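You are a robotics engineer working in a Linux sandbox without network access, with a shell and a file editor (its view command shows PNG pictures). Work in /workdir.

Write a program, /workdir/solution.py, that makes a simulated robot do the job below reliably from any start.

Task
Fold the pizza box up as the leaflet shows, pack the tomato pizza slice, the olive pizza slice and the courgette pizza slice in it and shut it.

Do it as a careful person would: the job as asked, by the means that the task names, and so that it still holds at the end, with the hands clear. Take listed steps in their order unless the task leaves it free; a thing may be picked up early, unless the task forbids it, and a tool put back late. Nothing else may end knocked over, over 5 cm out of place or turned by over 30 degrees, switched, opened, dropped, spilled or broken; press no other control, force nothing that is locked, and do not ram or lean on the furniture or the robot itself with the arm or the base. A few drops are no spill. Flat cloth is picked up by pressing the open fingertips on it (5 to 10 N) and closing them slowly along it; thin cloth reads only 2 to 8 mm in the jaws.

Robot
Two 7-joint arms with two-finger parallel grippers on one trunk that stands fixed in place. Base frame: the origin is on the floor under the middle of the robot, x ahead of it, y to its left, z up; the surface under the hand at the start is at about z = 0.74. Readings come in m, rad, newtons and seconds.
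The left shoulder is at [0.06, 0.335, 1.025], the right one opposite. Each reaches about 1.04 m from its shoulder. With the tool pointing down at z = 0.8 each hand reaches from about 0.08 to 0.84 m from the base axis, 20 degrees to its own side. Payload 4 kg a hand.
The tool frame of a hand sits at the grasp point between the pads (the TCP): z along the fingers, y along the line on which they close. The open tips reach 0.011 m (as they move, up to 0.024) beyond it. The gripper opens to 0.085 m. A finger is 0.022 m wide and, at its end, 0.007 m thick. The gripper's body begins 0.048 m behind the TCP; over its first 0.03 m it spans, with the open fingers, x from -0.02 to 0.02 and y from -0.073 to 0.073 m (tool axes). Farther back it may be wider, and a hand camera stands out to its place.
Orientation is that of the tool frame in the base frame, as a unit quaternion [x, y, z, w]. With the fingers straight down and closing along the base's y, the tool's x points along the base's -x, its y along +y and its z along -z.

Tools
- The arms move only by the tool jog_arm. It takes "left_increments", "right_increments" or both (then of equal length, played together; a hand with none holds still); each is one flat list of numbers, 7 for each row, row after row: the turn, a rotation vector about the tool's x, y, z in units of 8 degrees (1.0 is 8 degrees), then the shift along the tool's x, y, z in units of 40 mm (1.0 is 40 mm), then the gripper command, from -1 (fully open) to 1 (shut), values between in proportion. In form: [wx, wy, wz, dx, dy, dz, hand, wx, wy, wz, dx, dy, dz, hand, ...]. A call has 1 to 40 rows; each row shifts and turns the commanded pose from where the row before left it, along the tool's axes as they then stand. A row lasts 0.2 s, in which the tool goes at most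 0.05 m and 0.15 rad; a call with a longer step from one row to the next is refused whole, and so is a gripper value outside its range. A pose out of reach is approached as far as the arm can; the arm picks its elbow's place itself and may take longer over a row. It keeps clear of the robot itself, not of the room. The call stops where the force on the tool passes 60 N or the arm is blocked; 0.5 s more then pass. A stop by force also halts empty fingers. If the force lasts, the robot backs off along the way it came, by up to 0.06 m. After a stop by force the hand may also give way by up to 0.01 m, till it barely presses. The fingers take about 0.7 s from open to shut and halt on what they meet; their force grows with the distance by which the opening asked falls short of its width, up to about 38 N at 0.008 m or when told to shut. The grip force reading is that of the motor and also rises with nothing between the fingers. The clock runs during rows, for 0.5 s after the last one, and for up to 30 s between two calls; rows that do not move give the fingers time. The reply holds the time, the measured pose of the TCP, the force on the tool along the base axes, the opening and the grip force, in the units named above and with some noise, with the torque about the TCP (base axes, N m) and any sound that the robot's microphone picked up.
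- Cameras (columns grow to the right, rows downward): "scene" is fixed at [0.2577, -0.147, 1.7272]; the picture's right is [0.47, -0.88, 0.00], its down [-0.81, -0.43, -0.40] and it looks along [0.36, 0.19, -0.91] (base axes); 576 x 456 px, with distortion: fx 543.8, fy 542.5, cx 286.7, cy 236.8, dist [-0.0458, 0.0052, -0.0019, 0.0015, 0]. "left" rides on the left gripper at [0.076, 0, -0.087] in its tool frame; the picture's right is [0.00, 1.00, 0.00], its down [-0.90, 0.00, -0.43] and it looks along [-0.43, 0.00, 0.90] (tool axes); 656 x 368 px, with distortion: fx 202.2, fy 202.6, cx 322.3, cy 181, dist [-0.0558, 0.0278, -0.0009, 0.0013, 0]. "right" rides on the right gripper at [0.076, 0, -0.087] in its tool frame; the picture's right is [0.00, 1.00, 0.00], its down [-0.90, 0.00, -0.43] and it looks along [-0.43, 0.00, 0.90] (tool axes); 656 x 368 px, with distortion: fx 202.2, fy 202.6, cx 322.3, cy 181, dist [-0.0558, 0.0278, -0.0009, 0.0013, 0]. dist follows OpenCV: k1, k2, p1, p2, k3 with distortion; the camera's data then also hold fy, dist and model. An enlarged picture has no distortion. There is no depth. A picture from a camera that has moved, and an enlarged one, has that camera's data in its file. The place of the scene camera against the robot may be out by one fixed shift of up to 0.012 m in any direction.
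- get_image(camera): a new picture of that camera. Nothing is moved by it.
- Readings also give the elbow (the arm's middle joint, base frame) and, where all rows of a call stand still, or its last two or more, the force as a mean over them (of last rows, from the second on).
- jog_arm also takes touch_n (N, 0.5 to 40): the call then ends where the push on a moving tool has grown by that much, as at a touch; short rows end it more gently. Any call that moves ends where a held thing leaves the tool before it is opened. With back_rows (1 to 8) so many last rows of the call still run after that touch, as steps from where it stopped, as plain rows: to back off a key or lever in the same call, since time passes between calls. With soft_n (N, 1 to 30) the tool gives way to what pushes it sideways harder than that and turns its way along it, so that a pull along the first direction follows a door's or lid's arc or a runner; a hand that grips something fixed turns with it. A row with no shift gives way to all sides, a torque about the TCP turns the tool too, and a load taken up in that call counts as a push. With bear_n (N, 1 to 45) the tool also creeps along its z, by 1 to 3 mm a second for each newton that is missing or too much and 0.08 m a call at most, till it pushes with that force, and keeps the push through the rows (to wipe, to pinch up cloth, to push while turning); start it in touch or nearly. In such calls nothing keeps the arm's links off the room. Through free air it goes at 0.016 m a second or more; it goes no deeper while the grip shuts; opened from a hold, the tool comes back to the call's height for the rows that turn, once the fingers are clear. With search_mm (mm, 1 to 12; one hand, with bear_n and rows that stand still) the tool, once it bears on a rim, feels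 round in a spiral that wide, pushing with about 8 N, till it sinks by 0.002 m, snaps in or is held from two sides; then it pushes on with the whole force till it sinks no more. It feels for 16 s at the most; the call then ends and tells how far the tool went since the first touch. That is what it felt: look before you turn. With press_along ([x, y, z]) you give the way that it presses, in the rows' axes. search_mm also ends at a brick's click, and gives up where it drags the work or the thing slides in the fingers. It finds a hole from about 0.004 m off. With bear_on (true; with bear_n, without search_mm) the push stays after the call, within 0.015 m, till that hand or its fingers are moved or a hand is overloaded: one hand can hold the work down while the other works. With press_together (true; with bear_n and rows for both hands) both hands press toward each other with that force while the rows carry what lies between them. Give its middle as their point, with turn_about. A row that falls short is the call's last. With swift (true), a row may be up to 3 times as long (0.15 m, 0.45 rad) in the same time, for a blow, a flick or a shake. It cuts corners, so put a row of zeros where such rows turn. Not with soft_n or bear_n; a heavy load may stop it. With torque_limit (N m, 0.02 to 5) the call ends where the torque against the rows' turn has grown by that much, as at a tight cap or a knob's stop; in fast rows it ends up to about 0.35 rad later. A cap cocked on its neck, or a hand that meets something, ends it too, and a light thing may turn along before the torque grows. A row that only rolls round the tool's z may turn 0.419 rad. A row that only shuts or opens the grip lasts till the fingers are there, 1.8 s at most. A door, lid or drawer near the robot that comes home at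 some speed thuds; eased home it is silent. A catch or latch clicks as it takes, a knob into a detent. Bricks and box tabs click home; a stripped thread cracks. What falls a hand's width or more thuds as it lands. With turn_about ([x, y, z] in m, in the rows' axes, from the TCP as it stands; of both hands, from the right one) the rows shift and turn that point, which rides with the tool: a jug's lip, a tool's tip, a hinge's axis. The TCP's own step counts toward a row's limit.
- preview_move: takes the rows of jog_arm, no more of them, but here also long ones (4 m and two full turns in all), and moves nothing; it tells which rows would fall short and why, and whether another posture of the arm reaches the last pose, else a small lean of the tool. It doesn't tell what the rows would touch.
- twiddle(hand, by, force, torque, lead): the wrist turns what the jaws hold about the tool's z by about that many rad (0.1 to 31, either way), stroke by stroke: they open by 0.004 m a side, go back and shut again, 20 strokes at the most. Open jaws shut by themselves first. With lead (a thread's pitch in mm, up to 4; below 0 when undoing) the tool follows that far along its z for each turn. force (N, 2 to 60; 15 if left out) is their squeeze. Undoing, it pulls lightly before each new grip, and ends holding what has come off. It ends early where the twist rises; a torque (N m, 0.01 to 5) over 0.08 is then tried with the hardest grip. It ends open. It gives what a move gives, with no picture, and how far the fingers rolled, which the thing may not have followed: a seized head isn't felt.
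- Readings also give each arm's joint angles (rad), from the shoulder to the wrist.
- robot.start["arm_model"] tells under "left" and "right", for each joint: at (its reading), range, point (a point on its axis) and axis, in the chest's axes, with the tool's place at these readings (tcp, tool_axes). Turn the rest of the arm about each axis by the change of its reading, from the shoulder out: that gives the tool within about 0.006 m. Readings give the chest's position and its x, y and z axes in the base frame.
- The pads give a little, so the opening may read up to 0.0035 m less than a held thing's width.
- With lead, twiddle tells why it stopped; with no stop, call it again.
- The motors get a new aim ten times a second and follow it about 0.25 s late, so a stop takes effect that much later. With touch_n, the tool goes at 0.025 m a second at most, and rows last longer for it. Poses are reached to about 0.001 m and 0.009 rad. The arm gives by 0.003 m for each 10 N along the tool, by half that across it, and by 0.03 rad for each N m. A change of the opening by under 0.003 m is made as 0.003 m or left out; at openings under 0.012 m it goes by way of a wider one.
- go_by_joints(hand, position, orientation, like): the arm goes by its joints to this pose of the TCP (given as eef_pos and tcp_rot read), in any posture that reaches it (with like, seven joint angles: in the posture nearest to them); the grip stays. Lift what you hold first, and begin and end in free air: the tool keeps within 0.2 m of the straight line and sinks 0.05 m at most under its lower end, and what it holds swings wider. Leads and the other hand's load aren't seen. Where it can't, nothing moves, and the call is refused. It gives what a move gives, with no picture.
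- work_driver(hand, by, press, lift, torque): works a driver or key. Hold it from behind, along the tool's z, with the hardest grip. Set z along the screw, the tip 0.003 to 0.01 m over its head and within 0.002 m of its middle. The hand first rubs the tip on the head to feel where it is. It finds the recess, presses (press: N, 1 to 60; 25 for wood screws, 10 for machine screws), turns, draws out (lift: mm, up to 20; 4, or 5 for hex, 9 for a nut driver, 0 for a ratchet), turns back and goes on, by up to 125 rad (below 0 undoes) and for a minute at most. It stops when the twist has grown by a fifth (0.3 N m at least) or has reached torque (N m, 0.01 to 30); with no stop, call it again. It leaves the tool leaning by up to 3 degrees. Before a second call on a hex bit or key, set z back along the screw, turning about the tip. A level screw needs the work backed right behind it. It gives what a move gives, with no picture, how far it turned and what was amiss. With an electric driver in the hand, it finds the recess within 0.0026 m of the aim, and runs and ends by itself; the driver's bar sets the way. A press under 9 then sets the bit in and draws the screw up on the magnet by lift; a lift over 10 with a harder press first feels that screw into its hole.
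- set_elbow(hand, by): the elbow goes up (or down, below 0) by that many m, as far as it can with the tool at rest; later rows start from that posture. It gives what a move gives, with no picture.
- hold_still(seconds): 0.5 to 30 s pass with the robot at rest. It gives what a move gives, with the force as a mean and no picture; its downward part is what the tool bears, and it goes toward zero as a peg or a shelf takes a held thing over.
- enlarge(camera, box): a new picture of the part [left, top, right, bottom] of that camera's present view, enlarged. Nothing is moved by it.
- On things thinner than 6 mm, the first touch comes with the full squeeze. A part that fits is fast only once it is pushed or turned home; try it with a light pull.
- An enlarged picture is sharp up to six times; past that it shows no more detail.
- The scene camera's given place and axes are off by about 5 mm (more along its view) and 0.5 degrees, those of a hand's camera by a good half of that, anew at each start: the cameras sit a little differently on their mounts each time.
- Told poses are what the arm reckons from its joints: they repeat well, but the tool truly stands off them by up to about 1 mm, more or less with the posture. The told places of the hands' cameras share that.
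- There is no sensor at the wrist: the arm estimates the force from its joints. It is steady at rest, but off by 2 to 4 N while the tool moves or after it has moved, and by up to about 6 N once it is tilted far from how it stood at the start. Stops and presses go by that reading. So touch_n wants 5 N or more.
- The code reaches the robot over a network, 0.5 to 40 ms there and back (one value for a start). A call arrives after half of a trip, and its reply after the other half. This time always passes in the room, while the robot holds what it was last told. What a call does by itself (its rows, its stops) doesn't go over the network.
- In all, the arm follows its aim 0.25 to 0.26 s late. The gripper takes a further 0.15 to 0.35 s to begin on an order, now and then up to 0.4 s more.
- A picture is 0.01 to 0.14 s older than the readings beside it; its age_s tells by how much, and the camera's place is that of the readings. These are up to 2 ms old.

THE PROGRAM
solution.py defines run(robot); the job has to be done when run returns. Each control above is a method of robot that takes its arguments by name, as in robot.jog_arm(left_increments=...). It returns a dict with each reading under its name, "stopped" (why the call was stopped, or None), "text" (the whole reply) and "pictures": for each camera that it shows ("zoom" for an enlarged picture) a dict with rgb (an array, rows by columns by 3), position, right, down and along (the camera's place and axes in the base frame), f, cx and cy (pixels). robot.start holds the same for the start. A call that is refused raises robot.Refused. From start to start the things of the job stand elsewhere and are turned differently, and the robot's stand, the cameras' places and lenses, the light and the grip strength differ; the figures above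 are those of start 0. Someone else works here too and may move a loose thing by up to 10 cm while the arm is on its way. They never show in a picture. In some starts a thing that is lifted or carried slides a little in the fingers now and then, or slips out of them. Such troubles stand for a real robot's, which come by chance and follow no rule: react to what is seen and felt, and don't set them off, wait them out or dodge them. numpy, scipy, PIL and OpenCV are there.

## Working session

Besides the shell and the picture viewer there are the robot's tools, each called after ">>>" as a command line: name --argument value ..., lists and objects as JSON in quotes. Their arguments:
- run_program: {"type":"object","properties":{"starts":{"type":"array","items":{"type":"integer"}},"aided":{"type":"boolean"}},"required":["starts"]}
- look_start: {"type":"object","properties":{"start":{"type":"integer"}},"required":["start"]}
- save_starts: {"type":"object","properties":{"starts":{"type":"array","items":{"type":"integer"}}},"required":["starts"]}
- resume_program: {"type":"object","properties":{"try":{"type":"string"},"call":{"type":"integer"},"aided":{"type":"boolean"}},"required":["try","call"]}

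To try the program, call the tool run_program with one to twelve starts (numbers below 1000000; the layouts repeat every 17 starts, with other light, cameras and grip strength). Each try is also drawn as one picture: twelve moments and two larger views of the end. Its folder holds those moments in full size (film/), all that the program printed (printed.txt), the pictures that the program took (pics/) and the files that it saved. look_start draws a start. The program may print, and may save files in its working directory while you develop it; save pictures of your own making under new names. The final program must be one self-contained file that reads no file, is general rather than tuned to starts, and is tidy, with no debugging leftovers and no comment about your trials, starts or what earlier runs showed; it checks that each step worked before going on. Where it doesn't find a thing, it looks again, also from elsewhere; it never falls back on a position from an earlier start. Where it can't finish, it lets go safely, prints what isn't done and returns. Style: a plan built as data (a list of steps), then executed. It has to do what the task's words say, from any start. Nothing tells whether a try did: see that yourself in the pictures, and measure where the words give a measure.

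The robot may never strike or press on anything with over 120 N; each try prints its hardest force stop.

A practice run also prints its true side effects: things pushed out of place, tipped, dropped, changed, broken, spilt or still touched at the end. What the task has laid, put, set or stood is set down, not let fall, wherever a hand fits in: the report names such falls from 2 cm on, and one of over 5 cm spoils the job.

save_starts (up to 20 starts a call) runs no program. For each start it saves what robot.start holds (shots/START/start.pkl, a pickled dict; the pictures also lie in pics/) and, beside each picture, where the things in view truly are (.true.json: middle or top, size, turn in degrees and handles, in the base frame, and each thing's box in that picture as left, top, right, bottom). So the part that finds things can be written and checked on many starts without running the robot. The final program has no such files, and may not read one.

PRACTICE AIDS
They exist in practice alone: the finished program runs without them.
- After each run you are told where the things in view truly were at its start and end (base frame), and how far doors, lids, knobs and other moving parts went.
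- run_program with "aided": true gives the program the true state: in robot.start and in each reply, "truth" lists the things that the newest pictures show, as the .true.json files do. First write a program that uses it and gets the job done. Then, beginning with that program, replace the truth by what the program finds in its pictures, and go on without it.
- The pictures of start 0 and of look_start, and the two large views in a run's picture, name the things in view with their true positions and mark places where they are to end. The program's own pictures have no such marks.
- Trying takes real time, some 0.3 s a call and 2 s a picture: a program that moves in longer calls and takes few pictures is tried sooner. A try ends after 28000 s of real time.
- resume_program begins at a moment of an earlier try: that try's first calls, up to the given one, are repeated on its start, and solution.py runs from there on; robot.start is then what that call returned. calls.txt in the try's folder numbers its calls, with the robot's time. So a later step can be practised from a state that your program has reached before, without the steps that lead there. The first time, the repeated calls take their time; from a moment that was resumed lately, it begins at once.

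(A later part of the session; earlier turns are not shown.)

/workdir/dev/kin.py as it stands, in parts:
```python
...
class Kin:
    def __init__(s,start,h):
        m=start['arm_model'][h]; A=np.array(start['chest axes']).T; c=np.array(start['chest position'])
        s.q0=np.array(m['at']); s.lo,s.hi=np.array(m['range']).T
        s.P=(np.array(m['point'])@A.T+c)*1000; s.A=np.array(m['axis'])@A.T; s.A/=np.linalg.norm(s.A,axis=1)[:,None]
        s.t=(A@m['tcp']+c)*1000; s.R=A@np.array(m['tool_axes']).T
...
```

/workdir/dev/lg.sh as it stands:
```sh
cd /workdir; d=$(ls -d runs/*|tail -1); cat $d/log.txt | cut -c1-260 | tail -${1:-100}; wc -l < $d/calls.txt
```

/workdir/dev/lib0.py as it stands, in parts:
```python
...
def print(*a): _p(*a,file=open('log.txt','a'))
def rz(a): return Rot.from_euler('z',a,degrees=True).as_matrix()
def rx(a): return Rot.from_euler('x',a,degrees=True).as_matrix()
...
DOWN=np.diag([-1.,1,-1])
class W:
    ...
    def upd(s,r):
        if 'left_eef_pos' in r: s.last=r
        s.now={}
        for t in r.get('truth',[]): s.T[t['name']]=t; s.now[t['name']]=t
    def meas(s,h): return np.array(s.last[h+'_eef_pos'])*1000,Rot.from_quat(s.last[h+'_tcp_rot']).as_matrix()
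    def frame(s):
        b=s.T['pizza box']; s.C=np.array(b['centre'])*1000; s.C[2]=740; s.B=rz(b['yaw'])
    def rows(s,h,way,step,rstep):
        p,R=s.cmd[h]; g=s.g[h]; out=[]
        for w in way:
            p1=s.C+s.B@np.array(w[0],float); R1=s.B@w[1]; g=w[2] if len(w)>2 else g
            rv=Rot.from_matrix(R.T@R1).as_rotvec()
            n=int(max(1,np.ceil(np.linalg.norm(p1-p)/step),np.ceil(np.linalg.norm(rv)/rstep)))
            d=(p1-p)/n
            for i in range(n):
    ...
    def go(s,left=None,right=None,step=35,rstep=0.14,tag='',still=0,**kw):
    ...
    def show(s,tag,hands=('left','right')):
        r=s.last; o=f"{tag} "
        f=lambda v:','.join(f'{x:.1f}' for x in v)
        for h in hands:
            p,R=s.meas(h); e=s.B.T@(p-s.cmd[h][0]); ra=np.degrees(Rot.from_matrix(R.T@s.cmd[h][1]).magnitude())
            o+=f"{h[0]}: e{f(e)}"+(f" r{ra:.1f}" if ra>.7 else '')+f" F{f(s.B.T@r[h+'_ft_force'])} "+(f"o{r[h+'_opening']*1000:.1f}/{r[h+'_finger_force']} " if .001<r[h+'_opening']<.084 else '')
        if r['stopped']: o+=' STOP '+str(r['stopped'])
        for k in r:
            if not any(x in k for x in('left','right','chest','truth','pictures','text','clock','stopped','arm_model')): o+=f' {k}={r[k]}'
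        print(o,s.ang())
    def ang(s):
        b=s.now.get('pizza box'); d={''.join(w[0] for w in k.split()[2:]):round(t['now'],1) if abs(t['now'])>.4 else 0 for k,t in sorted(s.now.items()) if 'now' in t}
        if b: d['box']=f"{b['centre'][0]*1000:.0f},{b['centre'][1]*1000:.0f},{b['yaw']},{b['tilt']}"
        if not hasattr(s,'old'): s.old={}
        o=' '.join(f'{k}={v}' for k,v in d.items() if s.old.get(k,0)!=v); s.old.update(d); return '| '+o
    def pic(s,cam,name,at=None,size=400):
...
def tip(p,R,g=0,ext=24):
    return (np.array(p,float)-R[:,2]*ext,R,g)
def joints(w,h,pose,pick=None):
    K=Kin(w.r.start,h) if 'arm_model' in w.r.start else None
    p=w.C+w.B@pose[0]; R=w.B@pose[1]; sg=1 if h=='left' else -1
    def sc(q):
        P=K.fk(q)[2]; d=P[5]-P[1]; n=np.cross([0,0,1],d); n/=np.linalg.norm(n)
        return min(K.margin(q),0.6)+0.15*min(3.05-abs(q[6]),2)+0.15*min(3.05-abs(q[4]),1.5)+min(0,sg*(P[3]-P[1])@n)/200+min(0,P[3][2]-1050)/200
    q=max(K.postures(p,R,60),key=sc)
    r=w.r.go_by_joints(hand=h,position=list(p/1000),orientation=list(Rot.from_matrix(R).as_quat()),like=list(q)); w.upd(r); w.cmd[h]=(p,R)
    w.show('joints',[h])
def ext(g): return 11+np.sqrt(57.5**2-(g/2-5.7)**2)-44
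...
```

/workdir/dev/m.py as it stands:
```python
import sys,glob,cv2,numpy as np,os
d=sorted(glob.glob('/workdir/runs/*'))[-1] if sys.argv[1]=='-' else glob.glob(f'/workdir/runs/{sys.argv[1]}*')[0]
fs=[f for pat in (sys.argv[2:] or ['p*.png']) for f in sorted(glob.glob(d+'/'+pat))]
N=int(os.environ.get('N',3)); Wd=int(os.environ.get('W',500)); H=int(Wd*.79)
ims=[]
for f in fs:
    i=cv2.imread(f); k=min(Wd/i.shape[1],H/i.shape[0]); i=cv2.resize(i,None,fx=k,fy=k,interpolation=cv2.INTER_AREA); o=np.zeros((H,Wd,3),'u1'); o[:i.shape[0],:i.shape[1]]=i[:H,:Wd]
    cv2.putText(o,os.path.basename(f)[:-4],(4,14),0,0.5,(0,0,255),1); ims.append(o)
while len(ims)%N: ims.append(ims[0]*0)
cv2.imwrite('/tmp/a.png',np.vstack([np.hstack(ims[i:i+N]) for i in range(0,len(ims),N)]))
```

```bash
cd /workdir
python3 - <<'E'
import pickle
s=pickle.load(open('/workdir/shots/11/start.pkl','rb'))
open('/workdir/dev/kin.py','a').write("MODEL="+repr({k:s[k] for k in('arm_model','chest axes','chest position')})+"\n")
s=open('/workdir/dev/lib0.py').read()
s=s.replace("Kin(w.r.start,h) if 'arm_model' in w.r.start else None","Kin(MODEL,h)")
s=s.replace("        print(o,s.ang())","        print(o,s.ang())\n        pickle.dump((tag,{k:v for k,v in r.items() if k not in('pictures','text','truth')},dict(s.cmd)),open('data.pkl','ab'))")
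s=s.replace("        b=s.T['pizza box']; s.C=np.array(b['centre'])*1000; s.C[2]=740; s.B=rz(b['yaw'])","""        b=s.T['pizza box']; s.C=np.array(b['centre'])*1000; s.C[2]=740; s.B=rz(b['yaw'])
        pv={'left side':(-91.5,0),'right side':(91.5,0),'front wall':(0,-81.5),'back wall':(0,81.5)}
        A=[(0,0)];Q=[s.C[:2].copy()]
        for k,v in pv.items():
            if 'pizza box '+k in s.now: A.append(v); Q.append(np.array(s.now['pizza box '+k]['pivot'][:2])*1000)
        if len(A)>3:
            A=np.array(A)@[1,1j];Q=np.array(Q)@[1,1j]; z=np.vdot(A-A.mean(),Q-Q.mean()); z/=abs(z); c=Q.mean()-z*A.mean()
            s.C[:2]=c.real,c.imag; s.B=rz(np.degrees(np.angle(z)))""")
open('/workdir/dev/lib0.py','w').write(s)
E
cat > dev/prim.py <<'E'
Z=np.array([0,0,1.])
def hold(w,h,xy,R,depth,z0=6,g=0):
    """press the holder down, then cancel the sideways force"""
    P=lambda z,d=(0,0):(lambda t:(t[0],t[1],g))(tip([xy[0]+d[0],xy[1]+d[1],z],R,ext=ext(g)))
    w.go(**{h:[P(z0+10)]},tag='h.above',still=2); F0=w.B.T@w.last[h+'_ft_force']
    w.go(**{h:[P(z0-depth)]},step=5,still=2,tag='h.press'); F=w.B.T@w.last[h+'_ft_force']-F0
    d=F[:2]*0.6
    w.go(**{h:[P(z0-depth,d)]},still=2,tag='h.even'); w.frame()
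    p=w.B.T@(w.cmd[h][0]-w.C)
    return lambda v=(0,0,0):[(p+v,R,g)]
def unhold(w,h,up=60):
    p,R=w.meas(h); p=w.B.T@(p-w.C); R=w.B.T@w.cmd[h][1]
    w.go(**{h:[(p+[0,0,3],R),(p+[0,0,up],R)]},step=15,tag='unhold'); w.frame()
def panel(w,h,hh,H,O,u,L,R,over,half=11,ax=12,log=True):
    O=np.array(O,float);u=np.array(u,float)
    T=lambda a,z:tip(O+u*(a+half)+Z*z,R)
    def P(a,d): t=np.radians(a); return T((L-d)*np.cos(t),(L-d)*np.sin(t)-2+3*min(a/3,1))
    w.go(**{h:[T(L+8,70),T(L+8,8)]},tag='p.above')
    w.go(**{h:[T(L+8,-2)]},step=5,tag='p.down')
    w.go(**{h:[P(0,ax)],hh:H(u*ax)},step=5,tag='p.in',still=2)
    A=[3,6,10,15,20,25,30,35,40,45,50]
    w.go(**{h:[P(a,ax) for a in A],hh:[H(u*ax*np.cos(np.radians(a)))[0] for a in A]},step=6,tag='p.lift',still=2)
    w.go(**{h:[P(38,4),P(25,0),T(L+5,12),T(L+5,3)],hh:H()},step=6,tag='p.rel',still=2)
    w.go(**{h:[T(L*np.cos(np.radians(a))-2,max(3,L*np.sin(np.radians(a))-16)) for a in (20,30,40,50,60,70,80)]},step=8,tag='p.80',still=2)
    for o in over:
        t=np.radians(o); r=L-12
        w.go(**{h:[T(r*np.cos(t)+1.5*np.sin(t),1.5+r*np.sin(t)-1.5*np.cos(t))]},step=6,tag=f'p.over{o}',still=2)
        w.go(**{h:[T(L*np.cos(np.radians(o-35))+3,L-14)]},step=6,tag='p.back',still=2)
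    w.go(**{h:[T(25,90)]},tag='p.up')
def ear(w,h,sx,sy,over,R):
    O=np.array([sx*91.5,sy*78.2,24]); r=44
    def E(a):
        t=np.radians(a); d=np.array([-sx*np.sin(t),sy*np.cos(t),0]); n=np.array([sx*np.cos(t),sy*np.sin(t),0])
        return O+d*r+n*(1.5+11*abs(n@R[:,0])+12*abs(n@R[:,1]))
    s=E(0)+[sx*14,0,0]
    w.go(**{h:[tip(s+[0,0,60],R),tip(s,R)]},tag='e.start')
    w.go(**{h:[tip(E(a),R) for a in range(0,91,15)]},step=12,tag='e.90',still=2)
    for o in over:
        w.go(**{h:[tip(E(o),R)]},step=6,tag=f'e.over{o}',still=2)
        w.go(**{h:[tip(E(o-40),R)]},step=8,tag='e.back',still=2)
    w.go(**{h:[tip(E(o-40)+[0,0,70],R)]},tag='e.up')
E
cat > dev/mk.sh <<'E'
cd /workdir; cat dev/lib0.py dev/kin.py dev/prim.py dev/$1.py > solution.py
E
cat > dev/e3.py <<'E'
def run(robot):
    w=W(robot); w.frame()
    RH=rz(-10)@rx(45)@DOWN
    w.go(left=[tip([-165,10,200],DOWN)],right=[tip([-60,-350,200],DOWN)],tag='L above')
    joints(w,'right',tip([0,-15,100],RH))
    H=hold(w,'right',(0,-15),RH,24)
    panel(w,'left','right',H,[-91.5,-15,0],[-1,0,0],51.5,DOWN,[100,108,112])
    w.go(left=[tip([-120,60,150],DOWN),tip([150,60,150],DOWN)],tag='cross'); w.frame()
    panel(w,'left','right',H,[91.5,-15,0],[1,0,0],51.5,DOWN,[110])
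    w.pic('scene','b',[0,0,50],400)
    joints(w,'left',tip([120,120,120],rz(-90+23)@DOWN))
    ear(w,'left',1,1,[100,110],rz(-90+23)@DOWN)
    ear(w,'left',-1,1,[110],rz(-90-23)@DOWN)
    w.pic('scene','b',[0,0,50],400)
    w.pic('left','l')
E
sh dev/mk.sh e3
```

```text
(no output)
```

>>> run_program --starts '[11]' --aided true

```text
start 11: the program ran to its end; ended at 101 s after 45 calls; force stops 0; side effects: pizza box is still touched; picture: runs/010_start11/film.png
truly, at the start (base frame, m): pizza box middle [0.589, 0.226, 0.741], turned 0.0 degrees; tomato pizza slice middle [0.524, -0.095, 0.762], turned -154.0 degrees; pizza box inside top [0.589, 0.227, 0.743], turned 0.0 degrees; olive pizza slice middle [0.555, -0.167, 0.762], turned -160.0 degrees; courgette pizza slice middle [0.585, -0.239, 0.762], turned -160.0 degrees; pizza board middle [0.555, -0.167, 0.746], turned -157.0 degrees; pizza box back wall middle [0.589, 0.333, 0.741], turned to -0.0 degrees (shut 90.0, open 0.0); pizza box left back ear middle [0.472, 0.332, 0.741], turned to 0.0 degrees (shut 90.0, open 0.0); pizza box left side middle [0.472, 0.225, 0.741], turned to 0.0 degrees (shut 90.0, open 0.0); pizza box lid middle [0.588, 0.435, 0.741], turned to 0.0 degrees (shut 90.0, open 0.0); pizza box left lid wing middle [0.482, 0.438, 0.741], turned to 0.0 degrees (shut 90.0, open 0.0); pizza box right back ear middle [0.706, 0.333, 0.741], turned to 0.0 degrees (shut 90.0, open 0.0); pizza box right side middle [0.706, 0.226, 0.741], turned to 0.0 degrees (shut 90.0, open 0.0); pizza box right lid wing middle [0.695, 0.439, 0.741], turned to 0.0 degrees (shut 90.0, open 0.0); pizza box front wall middle [0.59, 0.118, 0.741], turned to -0.0 degrees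 (shut 90.0, open 0.0); pizza box left front ear middle [0.473, 0.118, 0.741], turned to -0.0 degrees (shut 90.0, open 0.0)
truly, at the end (base frame, m): pizza box middle [0.595, 0.227, 0.741], turned 0.0 degrees; tomato pizza slice middle [0.524, -0.095, 0.762], turned -154.0 degrees; pizza box inside top [0.595, 0.229, 0.743], turned 0.0 degrees; pizza box front wall middle [0.595, 0.12, 0.742], turned to 0.1 degrees (shut 90.0, open 0.0); pizza box wall top middle [0.595, 0.091, 0.742], turned to -0.0 degrees (shut 90.0, open 0.0); pizza box left side middle [0.478, 0.227, 0.742], turned to 0.0 degrees (shut 90.0, open 0.0); pizza box right side middle [0.706, 0.227, 0.758], turned to 41.3 degrees (shut 90.0, open 0.0); pizza box back wall middle [0.595, 0.334, 0.741], turned to 0.0 degrees (shut 90.0, open 0.0); pizza box left back ear middle [0.478, 0.334, 0.742], turned to 0.0 degrees (shut 90.0, open 0.0); pizza box inner wall middle [0.595, 0.062, 0.742], turned to -0.0 degrees (shut 90.0, open 0.0); pizza box left front ear middle [0.478, 0.119, 0.742], turned to 0.0 degrees (shut 90.0, open 0.0); pizza box right front ear middle [0.706, 0.119, 0.758], turned to 0.0 degrees (shut 90.0, open 0.0); pizza box left lid wing middle [0.488, 0.44, 0.742], turned to 0.0 degrees (shut 90.0, open 0.0); pizza box lid middle [0.595, 0.436, 0.742], turned to -0.0 degrees (shut 90.0, open 0.0); pizza box right back ear middle [0.706, 0.334, 0.758], turned to -1.5 degrees (shut 90.0, open 0.0); pizza box right lid wing middle [0.702, 0.439, 0.742], turned to 0.0 degrees (shut 90.0, open 0.0)
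truly, parts that move: pizza box back wall turns from 90 (shut) to 0 (open) degrees: -0 at the start, -0 to -0 on the way, 0 at the end; pizza box left back ear turns from 90 (shut) to 0 (open) degrees: 0 at the start, 0 to 0 on the way, 0 at the end; pizza box left side turns from 90 (shut) to 0 (open) degrees: 0 at the start, 0 to 0 on the way, 0 at the end; pizza box lid turns from 90 (shut) to 0 (open) degrees: 0 at the start, 0 to 0 on the way, -0 at the end; pizza box left lid wing turns from 90 (shut) to 0 (open) degrees: 0 at the start, 0 to 0 on the way, 0 at the end; pizza box right back ear turns from 90 (shut) to 0 (open) degrees: 0 at the start, -2.3 to 0 on the way, -1.5 at the end; pizza box right side turns from 90 (shut) to 0 (open) degrees: 0 at the start, 0 to 107.9 on the way, 41.3 at the end; pizza box right lid wing turns from 90 (shut) to 0 (open) degrees: 0 at the start, 0 to 0 on the way, 0 at the end
```

```bash
cd /workdir; sh dev/lg.sh; python3 dev/m.py -
```

```text
L above l: e0.1,-0.4,-0.5 F0.6,-0.5,0.3 r: e-0.2,0.0,0.0 F-0.6,0.4,-0.3  | box=589,226,0.0,0
joints r: e0.5,0.0,0.3 F0.0,1.5,-0.9  | 
h.above r: e-0.3,-0.0,-0.3 F0.0,1.5,-2.0  | 
h.press r: e1.8,1.7,24.0 r1.2 F-7.9,-5.7,24.6  | box=591,227,0.0,0
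h.even r: e6.3,5.8,24.0 r1.9 F3.5,2.2,23.2  | 
p.above l: e-0.4,-0.2,-0.3 F0.4,-0.1,-0.6  | 
p.down l: e0.1,0.1,2.0 F0.2,-0.0,6.3  | 
p.in l: e-13.2,-0.7,2.4 r1.6 F-21.8,-0.8,11.7 r: e14.3,3.7,24.1 r2.5 F12.3,6.4,19.2  | box=590,226,0.0,0
p.lift l: e0.6,-0.1,0.6 F-0.1,-0.9,0.0 r: e9.4,2.1,23.9 r1.9 F5.8,-0.0,23.7  | box=593,225,0.0,0
p.rel l: e-0.2,-0.7,0.5 F0.3,-1.1,0.9 r: e2.1,2.3,23.8 r1.4 F-7.0,-5.3,28.0  | 
p.80 l: e0.2,-0.1,0.5 F0.8,0.1,-0.8  | 
p.over100 l: e0.3,-0.5,0.5 F-0.2,-0.5,0.3  | 
p.back l: e0.7,-0.3,1.0 F0.1,-0.6,-0.1  | 
p.over108 l: e0.4,-0.5,0.7 F0.2,-1.0,0.6  | 
p.back l: e-0.4,-0.2,1.0 F0.5,0.2,0.8  | 
p.over112 l: e-0.4,-0.6,0.6 F-0.0,-0.9,-0.4  | 
p.back l: e-0.0,-0.6,1.1 F0.4,-0.8,0.1  | box=593,225,-1.0,0
p.up l: e0.9,0.4,0.2 F-0.5,-0.5,0.7  | box=593,226,-1.0,0
cross l: e0.9,0.2,0.3 F0.7,-0.5,-0.7  | 
p.above l: e1.6,0.4,0.9 F0.8,0.6,0.9  | 
p.down l: e1.3,0.1,1.9 F0.5,-2.1,2.2  | 
p.in l: e12.2,2.1,5.0 r2.0 F21.3,-1.9,0.1 r: e-5.7,7.1,23.9 r1.6 F-16.0,-5.2,28.8  | rs=3.3 box=596,227,0.0,0
p.lift l: e8.6,2.2,8.8 r1.4 F13.1,-0.9,7.8 r: e-1.4,7.1,23.9 r1.7 F-9.1,-0.7,26.4  | rs=50.9 box=595,227,0.0,0
p.rel l: e1.0,0.2,0.5 F-0.2,0.2,-0.1 r: e6.0,6.9,23.9 r1.8 F2.1,4.3,21.6  | rs=23.0
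p.80 l: e1.1,0.3,1.2 F3.9,-1.6,-1.0  | rs=84.1
p.over110 l: e2.3,1.0,1.8 F4.8,0.0,-0.9  | rs=107.9
p.back l: e0.6,-0.0,0.9 F1.3,-0.2,0.5  | rs=74.2
p.up l: e-0.5,-1.1,1.4 F0.6,-0.3,0.1  | rs=54.1
joints l: e-0.3,-0.1,-0.7 F0.9,0.3,-0.5  | 
e.start l: e-0.2,-0.5,0.0 F0.9,0.0,1.1  | rbe=-2.3 rs=30.9
e.90 l: e0.7,0.1,0.4 F-0.3,0.6,-0.4  | rbe=-1.5 rs=41.3
e.over100 l: e0.3,-0.2,-0.2 F0.4,0.5,-0.3  | 
e.back l: e-0.5,-0.3,-0.5 F0.4,-1.0,0.8  | 
e.over110 l: e-0.8,0.2,0.3 F1.4,-0.2,-0.8  | 
e.back l: e-1.0,-0.2,-0.1 F0.1,-0.7,0.4  | 
e.up l: e-0.6,0.2,-0.1 F0.0,-0.3,-1.6  | 
e.start l: e-0.9,-0.4,-0.2 F0.3,0.2,0.3  | 
e.90 l: e-0.9,-0.6,-0.6 F0.4,-0.3,-0.4  | 
e.over110 l: e-0.8,-0.2,-0.3 F0.5,-0.2,0.2  | 
e.back l: e-0.5,-0.8,-0.2 F0.5,0.4,-0.2  | 
e.up l: e-0.7,-0.5,0.3 F0.6,-0.3,0.7  | 
45
```

View /tmp/a.png

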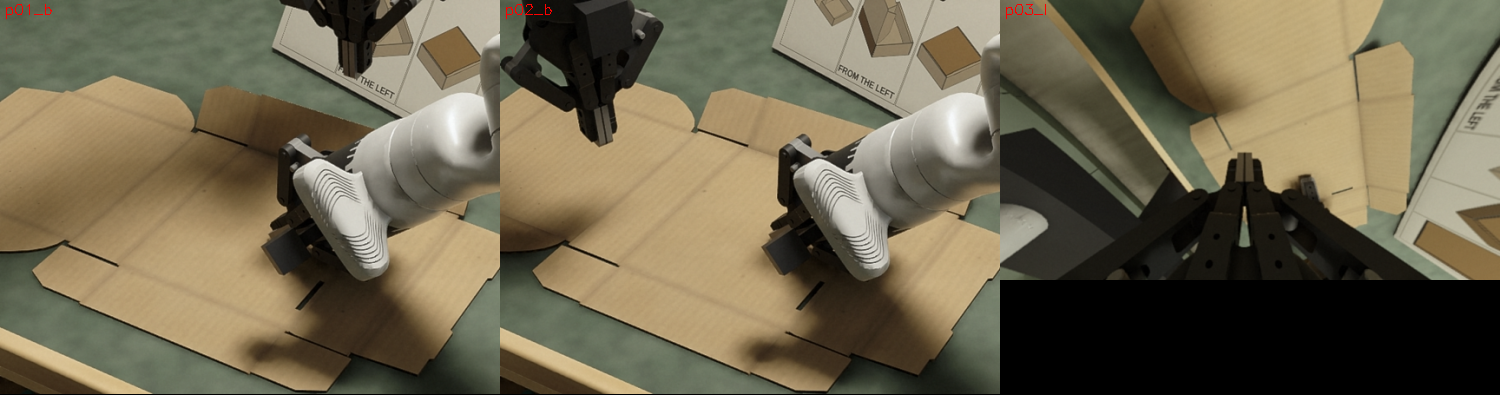

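```bash
cd /workdir
cat > dev/e3.py <<'E'
def run(robot):
    w=W(robot); w.frame()
    RH=rz(-10)@rx(45)@DOWN
    w.go(left=[tip([-165,10,200],DOWN)],right=[tip([-60,-350,200],DOWN)],tag='L above')
    joints(w,'right',tip([0,-15,100],RH))
    H=hold(w,'right',(0,-15),RH,28)
    h,hh='left','right';L=51.5;R=DOWN
    for sx,ax in ((-1,9),(1,10)):
        O=np.array([sx*91.5,-15,0]);u=np.array([sx,0,0.])
        T=lambda a,z:tip(O+u*(a+11)+Z*z,R)
        def P(a,d): t=np.radians(a); return T((L-d)*np.cos(t),(L-d)*np.sin(t)-2+3*min(a/3,1))
        w.go(left=[T(L+8,100),T(L+8,8)],tag='p.above')
        w.go(left=[T(L+8,-2)],step=5,tag='p.down')
        w.go(left=[P(0,ax)],right=H(u*ax),step=5,tag='p.in',still=2)
        for a in ([3,6,10,15,20,25,30,40,50] if sx<0 else [10,20,30,40,50]):
            w.go(left=[P(a,ax)],right=H(u*ax*np.cos(np.radians(a))),step=6,tag=f'p.lift{a}',still=2)
        w.go(left=[P(38,4),P(25,0),T(L+5,12),T(L+5,3)],right=H(),step=6,tag='p.rel',still=2)
        if sx<0: w.go(left=[T(L+8,100)]); w.frame(); continue
        w.go(left=[T(L*np.cos(np.radians(a))-2,max(3,L*np.sin(np.radians(a))-16)) for a in (20,30,40,50,60,70,80)],step=8,tag='p.80',still=2)
        def Q(o,r=40): t=np.radians(o); return T(r*np.cos(t)+1.5*np.sin(t),1.5+r*np.sin(t)-1.5*np.cos(t))
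        for o,dw in ((108,0),(108,10),(108,0),(130,0),(150,0),(165,0),(175,0),(175,10)):
            w.go(left=[Q(a) for a in list(range(70,o,12))+[o]],step=12,tag=f'over{o}',still=2)
            if dw: w.upd(robot.hold_still(seconds=dw)); w.show('dwell',['left'])
            w.go(left=[Q(a) for a in range(o,60,-12)]+[T(42,25)],step=12,tag='back',still=2)
        w.upd(robot.hold_still(seconds=20)); w.show('wait',[])
    w.pic('scene','b',[0,0,50],400)
E
sh dev/mk.sh e3
```

```text
(no output)
```

>>> run_program --starts '[11]' --aided true

```text
start 11: the program ran to its end; ended at 138 s after 50 calls; force stops 0; side effects: pizza box is still touched; picture: runs/011_start11/film.png
truly, at the start (base frame, m): pizza box middle [0.589, 0.226, 0.741], turned 0.0 degrees; tomato pizza slice middle [0.524, -0.095, 0.762], turned -154.0 degrees; pizza box inside top [0.589, 0.227, 0.743], turned 0.0 degrees; olive pizza slice middle [0.555, -0.167, 0.762], turned -160.0 degrees; courgette pizza slice middle [0.585, -0.239, 0.762], turned -160.0 degrees; pizza board middle [0.555, -0.167, 0.746], turned -157.0 degrees; pizza box back wall middle [0.589, 0.333, 0.741], turned to -0.0 degrees (shut 90.0, open 0.0); pizza box left back ear middle [0.472, 0.332, 0.741], turned to 0.0 degrees (shut 90.0, open 0.0); pizza box left side middle [0.472, 0.225, 0.741], turned to 0.0 degrees (shut 90.0, open 0.0); pizza box lid middle [0.588, 0.435, 0.741], turned to 0.0 degrees (shut 90.0, open 0.0); pizza box left lid wing middle [0.482, 0.438, 0.741], turned to 0.0 degrees (shut 90.0, open 0.0); pizza box right back ear middle [0.706, 0.333, 0.741], turned to 0.0 degrees (shut 90.0, open 0.0); pizza box right side middle [0.706, 0.226, 0.741], turned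 to 0.0 degrees (shut 90.0, open 0.0); pizza box right lid wing middle [0.695, 0.439, 0.741], turned to 0.0 degrees (shut 90.0, open 0.0); pizza box front wall middle [0.59, 0.118, 0.741], turned to -0.0 degrees (shut 90.0, open 0.0); pizza box left front ear middle [0.473, 0.118, 0.741], turned to -0.0 degrees (shut 90.0, open 0.0)
truly, at the end (base frame, m): pizza box middle [0.59, 0.227, 0.741], turned 0.0 degrees; tomato pizza slice middle [0.524, -0.095, 0.762], turned -154.0 degrees; pizza box inside top [0.59, 0.228, 0.743], turned 0.0 degrees; olive pizza slice middle [0.555, -0.167, 0.762], turned -160.0 degrees; courgette pizza slice middle [0.585, -0.239, 0.762], turned -160.0 degrees; pizza box right side middle [0.679, 0.227, 0.767], turned to 95.4 degrees (shut 90.0, open 0.0); pizza box front wall middle [0.591, 0.119, 0.742], turned to 0.0 degrees (shut 90.0, open 0.0); pizza box right front ear middle [0.7, 0.128, 0.769], turned to -42.7 degrees (shut 90.0, open 0.0); pizza box wall top middle [0.591, 0.09, 0.742], turned to -0.0 degrees (shut 90.0, open 0.0); pizza box left side middle [0.476, 0.226, 0.753], turned to 26.1 degrees (shut 90.0, open 0.0); pizza box right back ear middle [0.698, 0.327, 0.769], turned to -42.6 degrees (shut 90.0, open 0.0); pizza box inner wall middle [0.591, 0.062, 0.742], turned to -0.0 degrees (shut 90.0, open 0.0); pizza box left front ear middle [0.477, 0.118, 0.753], turned to 0.0 degrees (shut 90.0, open 0.0); pizza box back wall middle [0.589, 0.334, 0.741], turned to 0.0 degrees (shut 90.0, open 0.0); box leaflet middle [0.877, 0.151, 0.873], turned -106.0 degrees; pizza box left back ear middle [0.475, 0.332, 0.753], turned to 0.0 degrees (shut 90.0, open 0.0)
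truly, parts that move: pizza box back wall turns from 90 (shut) to 0 (open) degrees: -0 at the start, -0 to -0 on the way, 0 at the end; pizza box left back ear turns from 90 (shut) to 0 (open) degrees: 0 at the start, 0 to 0 on the way, 0 at the end; pizza box left side turns from 90 (shut) to 0 (open) degrees: 0 at the start, 0 to 57.1 on the way, 26.1 at the end; pizza box lid turns from 90 (shut) to 0 (open) degrees: 0 at the start, 0 to 0 on the way, -0 at the end; pizza box left lid wing turns from 90 (shut) to 0 (open) degrees: 0 at the start, 0 to 0 on the way, 0 at the end; pizza box right back ear turns from 90 (shut) to 0 (open) degrees: 0 at the start, -75.4 to 0 on the way, -42.6 at the end; pizza box right side turns from 90 (shut) to 0 (open) degrees: 0 at the start, 0 to 159.9 on the way, 95.4 at the end; pizza box right lid wing turns from 90 (shut) to 0 (open) degrees: 0 at the start, 0 to 0 on the way, 0 at the end
```

```bash
cd /workdir; sh dev/lg.sh
```

```text
L above l: e-0.0,0.1,-0.2 F0.7,-0.4,0.2 r: e-0.0,-0.3,0.0 F1.4,0.5,-0.2  | box=589,226,0.0,0
joints r: e0.2,-0.1,0.1 F1.1,1.8,-0.9  | 
h.above r: e-0.1,-0.1,-0.3 F0.0,1.8,-1.4  | 
h.press r: e2.6,2.0,28.0 r1.4 F-8.1,-8.3,32.3  | box=592,228,0.0,0
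h.even r: e7.3,7.8,28.0 r2.3 F2.7,5.0,26.3  | 
p.above l: e1.2,0.6,0.5 F0.8,-1.1,-0.5  | 
p.down l: e0.9,0.9,2.0 F-0.9,0.9,5.3  | 
p.in l: e-9.6,-0.2,2.3 r1.3 F-18.9,0.1,11.5 r: e14.5,6.4,27.8 r2.6 F13.3,7.7,24.8  | box=591,227,0.0,0
p.lift3 l: e-9.5,-0.2,-2.5 r1.5 F-16.2,-1.6,0.1 r: e14.5,6.4,27.8 r2.6 F13.1,7.5,24.9  | 
p.lift6 l: e-9.2,-0.3,-2.5 r1.5 F-14.9,-1.7,-0.4 r: e14.5,6.4,27.8 r2.6 F13.1,7.4,24.9  | ls=2.8
p.lift10 l: e-9.7,-0.3,-3.4 r1.5 F-15.8,-2.1,-0.8 r: e14.4,6.3,27.8 r2.6 F13.0,7.4,24.9  | ls=5.3
p.lift15 l: e-9.5,-0.1,-2.8 r1.5 F-15.0,-1.7,-1.2 r: e14.2,6.3,27.8 r2.6 F13.0,7.3,24.9  | ls=10.2
p.lift20 l: e-10.3,-0.2,-3.3 r1.6 F-16.0,-2.4,-0.2 r: e14.0,6.3,27.8 r2.6 F13.1,7.3,25.0  | ls=13.7
p.lift25 l: e-10.7,-0.3,-3.2 r1.8 F-18.5,-1.4,0.6 r: e13.7,6.3,27.8 r2.7 F13.0,8.5,24.5  | ls=18.0
p.lift30 l: e-10.5,-0.2,-2.1 r1.7 F-17.8,-0.0,2.3 r: e13.4,6.2,27.8 r2.5 F11.6,7.3,25.2  | ls=23.0
p.lift40 l: e-10.8,-0.2,0.1 r1.6 F-18.9,-0.8,6.4 r: e12.6,6.2,27.8 r2.5 F11.7,7.4,25.1  | ls=33.5
p.lift50 l: e-2.5,0.3,0.0 F-6.4,0.3,3.2 r: e11.6,6.2,27.8 r2.4 F9.6,6.5,25.8  | ls=57.1
p.rel l: e0.5,-0.3,0.2 F0.4,-0.4,0.4 r: e6.0,6.3,27.8 r2.0 F1.0,2.0,28.2  | ls=26.1
 l: e0.3,-0.1,-0.1 F0.2,-0.9,-0.2  | 
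p.above l: e1.0,0.3,0.7 F1.0,-0.3,0.6  | 
p.down l: e0.5,0.1,1.9 F0.6,-0.7,2.6  | 
p.in l: e8.2,0.3,3.3 r1.5 F17.5,-2.9,-0.7 r: e-2.7,7.7,27.7 r1.9 F-10.8,-2.5,31.1  | rs=1.2
p.lift10 l: e7.8,0.4,2.1 r1.4 F16.2,-2.9,-0.7 r: e-2.5,7.7,27.7 r1.8 F-10.7,-2.1,30.9  | rs=11.4
p.lift20 l: e7.5,0.4,3.5 r1.3 F15.2,-2.5,0.6 r: e-2.2,7.7,27.7 r1.8 F-10.5,-1.9,30.9  | rs=21.5
p.lift30 l: e7.4,0.8,4.0 r1.2 F14.3,-1.0,1.9 r: e-1.5,7.7,27.7 r1.8 F-8.7,-1.5,30.4  | rs=30.2
p.lift40 l: e6.8,0.5,5.4 r1.2 F12.9,-1.7,3.1 r: e-0.5,7.7,27.7 r1.9 F-8.5,-1.4,30.3  | rs=40.0
p.lift50 l: e6.2,0.5,6.4 r1.1 F10.6,-1.9,4.8 r: e0.7,7.7,27.8 r1.9 F-5.7,0.1,29.2  | rs=49.4
p.rel l: e0.6,0.2,0.2 F-0.6,0.4,-0.4 r: e6.9,7.6,27.8 r2.3 F1.3,3.9,28.0  | rs=21.1
p.80 l: e2.1,0.2,1.9 F4.1,-2.6,-0.2  | rs=80.4
over108 l: e1.7,1.0,0.6 F4.7,-0.1,0.1  | rs=103.8
back l: e0.2,0.6,0.4 F0.1,0.1,0.3  | rs=52.2
over108 l: e1.4,0.1,0.5 F5.0,-0.4,-1.3  | rs=104.4
dwell l: e1.1,0.1,0.4 F4.5,-0.4,-1.1  | rs=104.6 box=590,227,0.0,0
back l: e0.6,0.1,0.3 F0.4,-0.5,0.4  | rs=61.0
over108 l: e1.5,0.5,0.5 F4.9,-0.4,0.2  | rs=104.2
back l: e0.2,0.5,-0.1 F1.0,-0.1,0.1  | rs=61.0
over130 l: e0.7,0.4,1.2 F3.2,0.1,1.1  | rs=126.7
back l: e-0.1,0.4,0.2 F0.9,0.7,0.4  | rs=66.8
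over150 l: e3.4,0.2,5.9 F5.5,-0.1,6.4  | rbe=-7.7 rfe=-7.8 rs=138.7
back l: e-0.3,0.1,0.1 F-0.2,0.2,-0.1  | rbe=-0.8 rfe=-0.8 rs=73.8
over165 l: e5.0,-0.1,12.2 r0.9 F6.5,-0.1,15.5  | rbe=-21.5 rfe=-21.5 rs=144.9
back l: e-0.3,0.7,0.2 F0.2,0.8,-0.6  | rbe=-8.8 rfe=-8.8 rs=79.4
over175 l: e5.4,-0.1,15.6 r0.8 F2.1,-0.1,19.9  | rbe=-36.1 rfe=-36.2 rs=149.6
back l: e-0.1,0.9,0.4 F-0.3,0.2,-0.1  | rbe=-21.9 rfe=-21.9 rs=84.1
over175 l: e2.5,0.0,11.6 F1.3,-0.5,14.7  | rbe=-62.3 rfe=-62.3 rs=157.0
dwell l: e1.8,0.0,9.8 F-0.5,-0.2,14.2  | rbe=-75.4 rfe=-75.4 rs=159.9
back l: e-0.8,0.4,0.4 F0.2,-0.0,0.2  | rbe=-42.6 rfe=-42.7 rs=95.4
wait  | 
50
```

```bash
cd /workdir
cat > dev/prim.py <<'E'
Z=np.array([0,0,1.])
def sc(a): t=np.radians(a); return np.sin(t),np.cos(t)
def wait(w,t,h=[]): w.upd(w.r.hold_still(seconds=t)); w.show(f'wait{t}',h)
def hold(w,h,xy,R,depth,z0=6,g=0):
    P=lambda z,d=(0,0):(lambda t:(t[0],t[1],g))(tip([xy[0]+d[0],xy[1]+d[1],z],R,ext=ext(g)))
    w.go(**{h:[P(z0+10)]},tag='h.above',still=2); F0=w.B.T@w.last[h+'_ft_force']
    w.go(**{h:[P(z0-depth)]},step=5,still=2,tag='h.press'); F=w.B.T@w.last[h+'_ft_force']-F0
    d=F[:2]*0.42
    w.go(**{h:[P(z0-depth,d)]},still=2,tag='h.even'); w.frame()
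    p=w.B.T@(w.cmd[h][0]-w.C)
    return lambda v=(0,0,0):[(p+v,R,g)]
def unhold(w,h,up=60):
    p,R=w.meas(h); p=w.B.T@(p-w.C); R=w.B.T@w.cmd[h][1]
    w.go(**{h:[(p+[0,0,3],R),(p+[0,0,up],R)]},step=15,tag='unhold'); w.frame()
def lift(w,h,hh,H,O,u,L,R,ax,A,half=11):
    O=np.array(O,float);u=np.array(u,float)
    T=lambda a,z:tip(O+u*(a+half)+Z*z,R)
    def P(a,d): s,c=sc(a); return T((L-d)*c,(L-d)*s-2+3*min(a/3,1))
    w.go(**{h:[T(L+8,90),T(L+8,8)]},tag='p.above')
    w.go(**{h:[T(L+8,-2)]},step=5,tag='p.down')
    w.go(**{h:[P(0,ax)],hh:H(u*ax)},step=5,tag='p.in',still=2)
    for B in (A[:len(A)//2],A[len(A)//2:]):
        w.go(**{h:[P(a,ax) for a in B],hh:[H(u*ax*sc(a)[1])[0] for a in B]},step=16,tag='p.lift',still=2)
    w.go(**{h:[P(A[-1]*.75,4),P(A[-1]*.5,0),T(L+5,12),T(L+5,3)],hh:H()},step=6,tag='p.rel',still=2)
    return T
def panel(w,h,hh,H,O,u,L,R,over,dw,ax=9):
    T=lift(w,h,hh,H,O,u,L,R,ax,list(range(2,20,2))+list(range(20,51,3)))
    w.go(**{h:[T(L*sc(a)[1]-2,max(3,L*sc(a)[0]-16)) for a in (20,30,40,50,60,70,80)]},step=8,tag='p.80',still=2)
    def Q(o,r=L-11): s,c=sc(o); return T(r*c+1.5*s,1.5+r*s-1.5*c)
    for d in dw:
        w.go(**{h:[Q(a) for a in list(range(80,over,12))+[over]]},step=12,tag=f'over{over}',still=2)
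        wait(w,d)
        w.go(**{h:[Q(a) for a in range(over,70,-12)]+[T(28,L-18)]},step=12,tag='back',still=2)
    w.go(**{h:[T(35,100)]},tag='p.up'); w.frame()
def ear(w,h,sx,sy,R,gend=13,dw=0):
    g=60; z=25
    def G(x,y,z=z,g=g): return (np.array([sx*(x+30),sy*(y+11),z])-R[:,2]*ext(g),R,g)
    def E(a,r=40):
        s,c=sc(a); return G(100-r*s+1.5*c+14*max(0,min(1,(90-a)/30)),78.2+r*c+1.5*s+2)
    w.go(**{h:[G(130,112,100),G(130,112)]},tag='e.start')
    w.go(**{h:[E(a) for a in range(0,121,15)]+[G(57,42)]},step=12,tag='e.sweep',still=2)
    w.go(**{h:[G(57,42,g=gend)]},tag='e.pinch',still=5)
    if dw: wait(w,dw)
    w.go(**{h:[G(57,42)]},tag='e.open',still=4)
    w.go(**{h:[E(a) for a in (120,100,80,65)]},step=14,tag='e.back',still=2)
    p=E(65)
    w.go(**{h:[(p[0]+[0,0,75],R,g)]},tag='e.up')
E
cat > dev/e4.py <<'E'
def run(robot):
    w=W(robot); w.frame()
    RH=rz(-10)@rx(45)@DOWN
    w.go(left=[tip([-165,10,200],DOWN)],right=[tip([-60,-350,200],DOWN)],tag='L above')
    joints(w,'right',tip([0,-15,100],RH))
    H=hold(w,'right',(0,-15),RH,28)
    panel(w,'left','right',H,[-91.5,-15,0],[-1,0,0],51.5,DOWN,137,[3,7,20,30])
    w.go(left=[tip([-120,60,150],DOWN),tip([150,60,150],DOWN)],tag='cross'); w.frame()
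    panel(w,'left','right',H,[91.5,-15,0],[1,0,0],51.5,DOWN,137,[20])
    RL=rz(-90)@DOWN
    joints(w,'left',tip([140,120,120],RL))
    ear(w,'left',1,1,RL); w.pic('scene','b',[0,0,50],400)
    ear(w,'left',-1,1,RL); w.pic('scene','b',[0,0,50],400)
    unhold(w,'right',100)
    w.go(right=[tip([0,-250,150],RH)])
    RH2=rx(-40)@DOWN
    joints(w,'left',tip([0,40,100],RH2))
    H=hold(w,'left',(0,40),RH2,20)
    RR=rz(90)@DOWN
    joints(w,'right',tip([-140,-120,120],RR))
    ear(w,'right',-1,-1,RR); w.pic('scene','b',[0,0,50],400)
    RR=rx(15)@rz(90)@DOWN
    w.go(right=[tip([100,-130,120],RR)])
    ear(w,'right',1,-1,RR); w.pic('scene','b',[0,0,50],400)
E
sh dev/mk.sh e4
```

```text
(no output)
```

>>> run_program --starts '[11]' --aided true

```text
start 11: the program ran to its end; ended at 258 s after 75 calls; force stops 0; side effects: pizza box is still touched; picture: runs/012_start11/film.png
truly, at the start (base frame, m): pizza box middle [0.589, 0.226, 0.741], turned 0.0 degrees; tomato pizza slice middle [0.524, -0.095, 0.762], turned -154.0 degrees; pizza box inside top [0.589, 0.227, 0.743], turned 0.0 degrees; olive pizza slice middle [0.555, -0.167, 0.762], turned -160.0 degrees; courgette pizza slice middle [0.585, -0.239, 0.762], turned -160.0 degrees; pizza board middle [0.555, -0.167, 0.746], turned -157.0 degrees; pizza box back wall middle [0.589, 0.333, 0.741], turned to -0.0 degrees (shut 90.0, open 0.0); pizza box left back ear middle [0.472, 0.332, 0.741], turned to 0.0 degrees (shut 90.0, open 0.0); pizza box left side middle [0.472, 0.225, 0.741], turned to 0.0 degrees (shut 90.0, open 0.0); pizza box lid middle [0.588, 0.435, 0.741], turned to 0.0 degrees (shut 90.0, open 0.0); pizza box left lid wing middle [0.482, 0.438,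 0.741], turned to 0.0 degrees (shut 90.0, open 0.0); pizza box right back ear middle [0.706, 0.333, 0.741], turned to 0.0 degrees (shut 90.0, open 0.0); pizza box right side middle [0.706, 0.226, 0.741], turned to 0.0 degrees (shut 90.0, open 0.0); pizza box right lid wing middle [0.695, 0.439, 0.741], turned to 0.0 degrees (shut 90.0, open 0.0); pizza box front wall middle [0.59, 0.118, 0.741], turned to -0.0 degrees (shut 90.0, open 0.0); pizza box left front ear middle [0.473, 0.118, 0.741], turned to -0.0 degrees (shut 90.0, open 0.0)
truly, at the end (base frame, m): pizza box middle [0.592, 0.227, 0.741], turned 0.0 degrees; tomato pizza slice middle [0.524, -0.095, 0.762], turned -154.0 degrees; pizza box inside top [0.592, 0.228, 0.743], turned 0.0 degrees; olive pizza slice middle [0.555, -0.167, 0.762], turned -160.0 degrees; courgette pizza slice middle [0.585, -0.239, 0.762], turned -160.0 degrees; pizza box back wall middle [0.591, 0.334, 0.741], turned to 0.0 degrees (shut 90.0, open 0.0); pizza box right back ear middle [0.661, 0.307, 0.773], turned to 87.3 degrees (shut 90.0, open 0.0); pizza box left back ear middle [0.522, 0.306, 0.773], turned to 86.4 degrees (shut 90.0, open 0.0); pizza box right side middle [0.689, 0.227, 0.766], turned to 76.6 degrees (shut 90.0, open 0.0); pizza box left side middle [0.495, 0.226, 0.767], turned to 77.5 degrees (shut 90.0, open 0.0); pizza box left front ear middle [0.524, 0.146, 0.773], turned to 86.6 degrees (shut 90.0, open 0.0); pizza box lid middle [0.591, 0.436, 0.741], turned to -0.0 degrees (shut 90.0, open 0.0); pizza box front wall middle [0.592, 0.119, 0.742], turned to 0.0 degrees (shut 90.0, open 0.0); pizza box right front ear middle [0.69, 0.12, 0.766], turned to -0.0 degrees (shut 90.0, open 0.0);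 pizza box right lid wing middle [0.697, 0.44, 0.742], turned to 0.0 degrees (shut 90.0, open 0.0); pizza box left lid wing middle [0.484, 0.439, 0.742], turned to 0.0 degrees (shut 90.0, open 0.0)
truly, parts that move: pizza box back wall turns from 90 (shut) to 0 (open) degrees: -0 at the start, -0 to -0 on the way, 0 at the end; pizza box left back ear turns from 90 (shut) to 0 (open) degrees: 0 at the start, -2.2 to 166.1 on the way, 86.4 at the end; pizza box left side turns from 90 (shut) to 0 (open) degrees: 0 at the start, 0 to 135.5 on the way, 77.5 at the end; pizza box lid turns from 90 (shut) to 0 (open) degrees: 0 at the start, 0 to 0 on the way, -0 at the end; pizza box left lid wing turns from 90 (shut) to 0 (open) degrees: 0 at the start, 0 to 0 on the way, 0 at the end; pizza box right back ear turns from 90 (shut) to 0 (open) degrees: 0 at the start, 0 to 166.2 on the way, 87.3 at the end; pizza box right side turns from 90 (shut) to 0 (open) degrees: 0 at the start, 0 to 134.1 on the way, 76.6 at the end; pizza box right lid wing turns from 90 (shut) to 0 (open) degrees: 0 at the start, 0 to 0 on the way, 0 at the end
```

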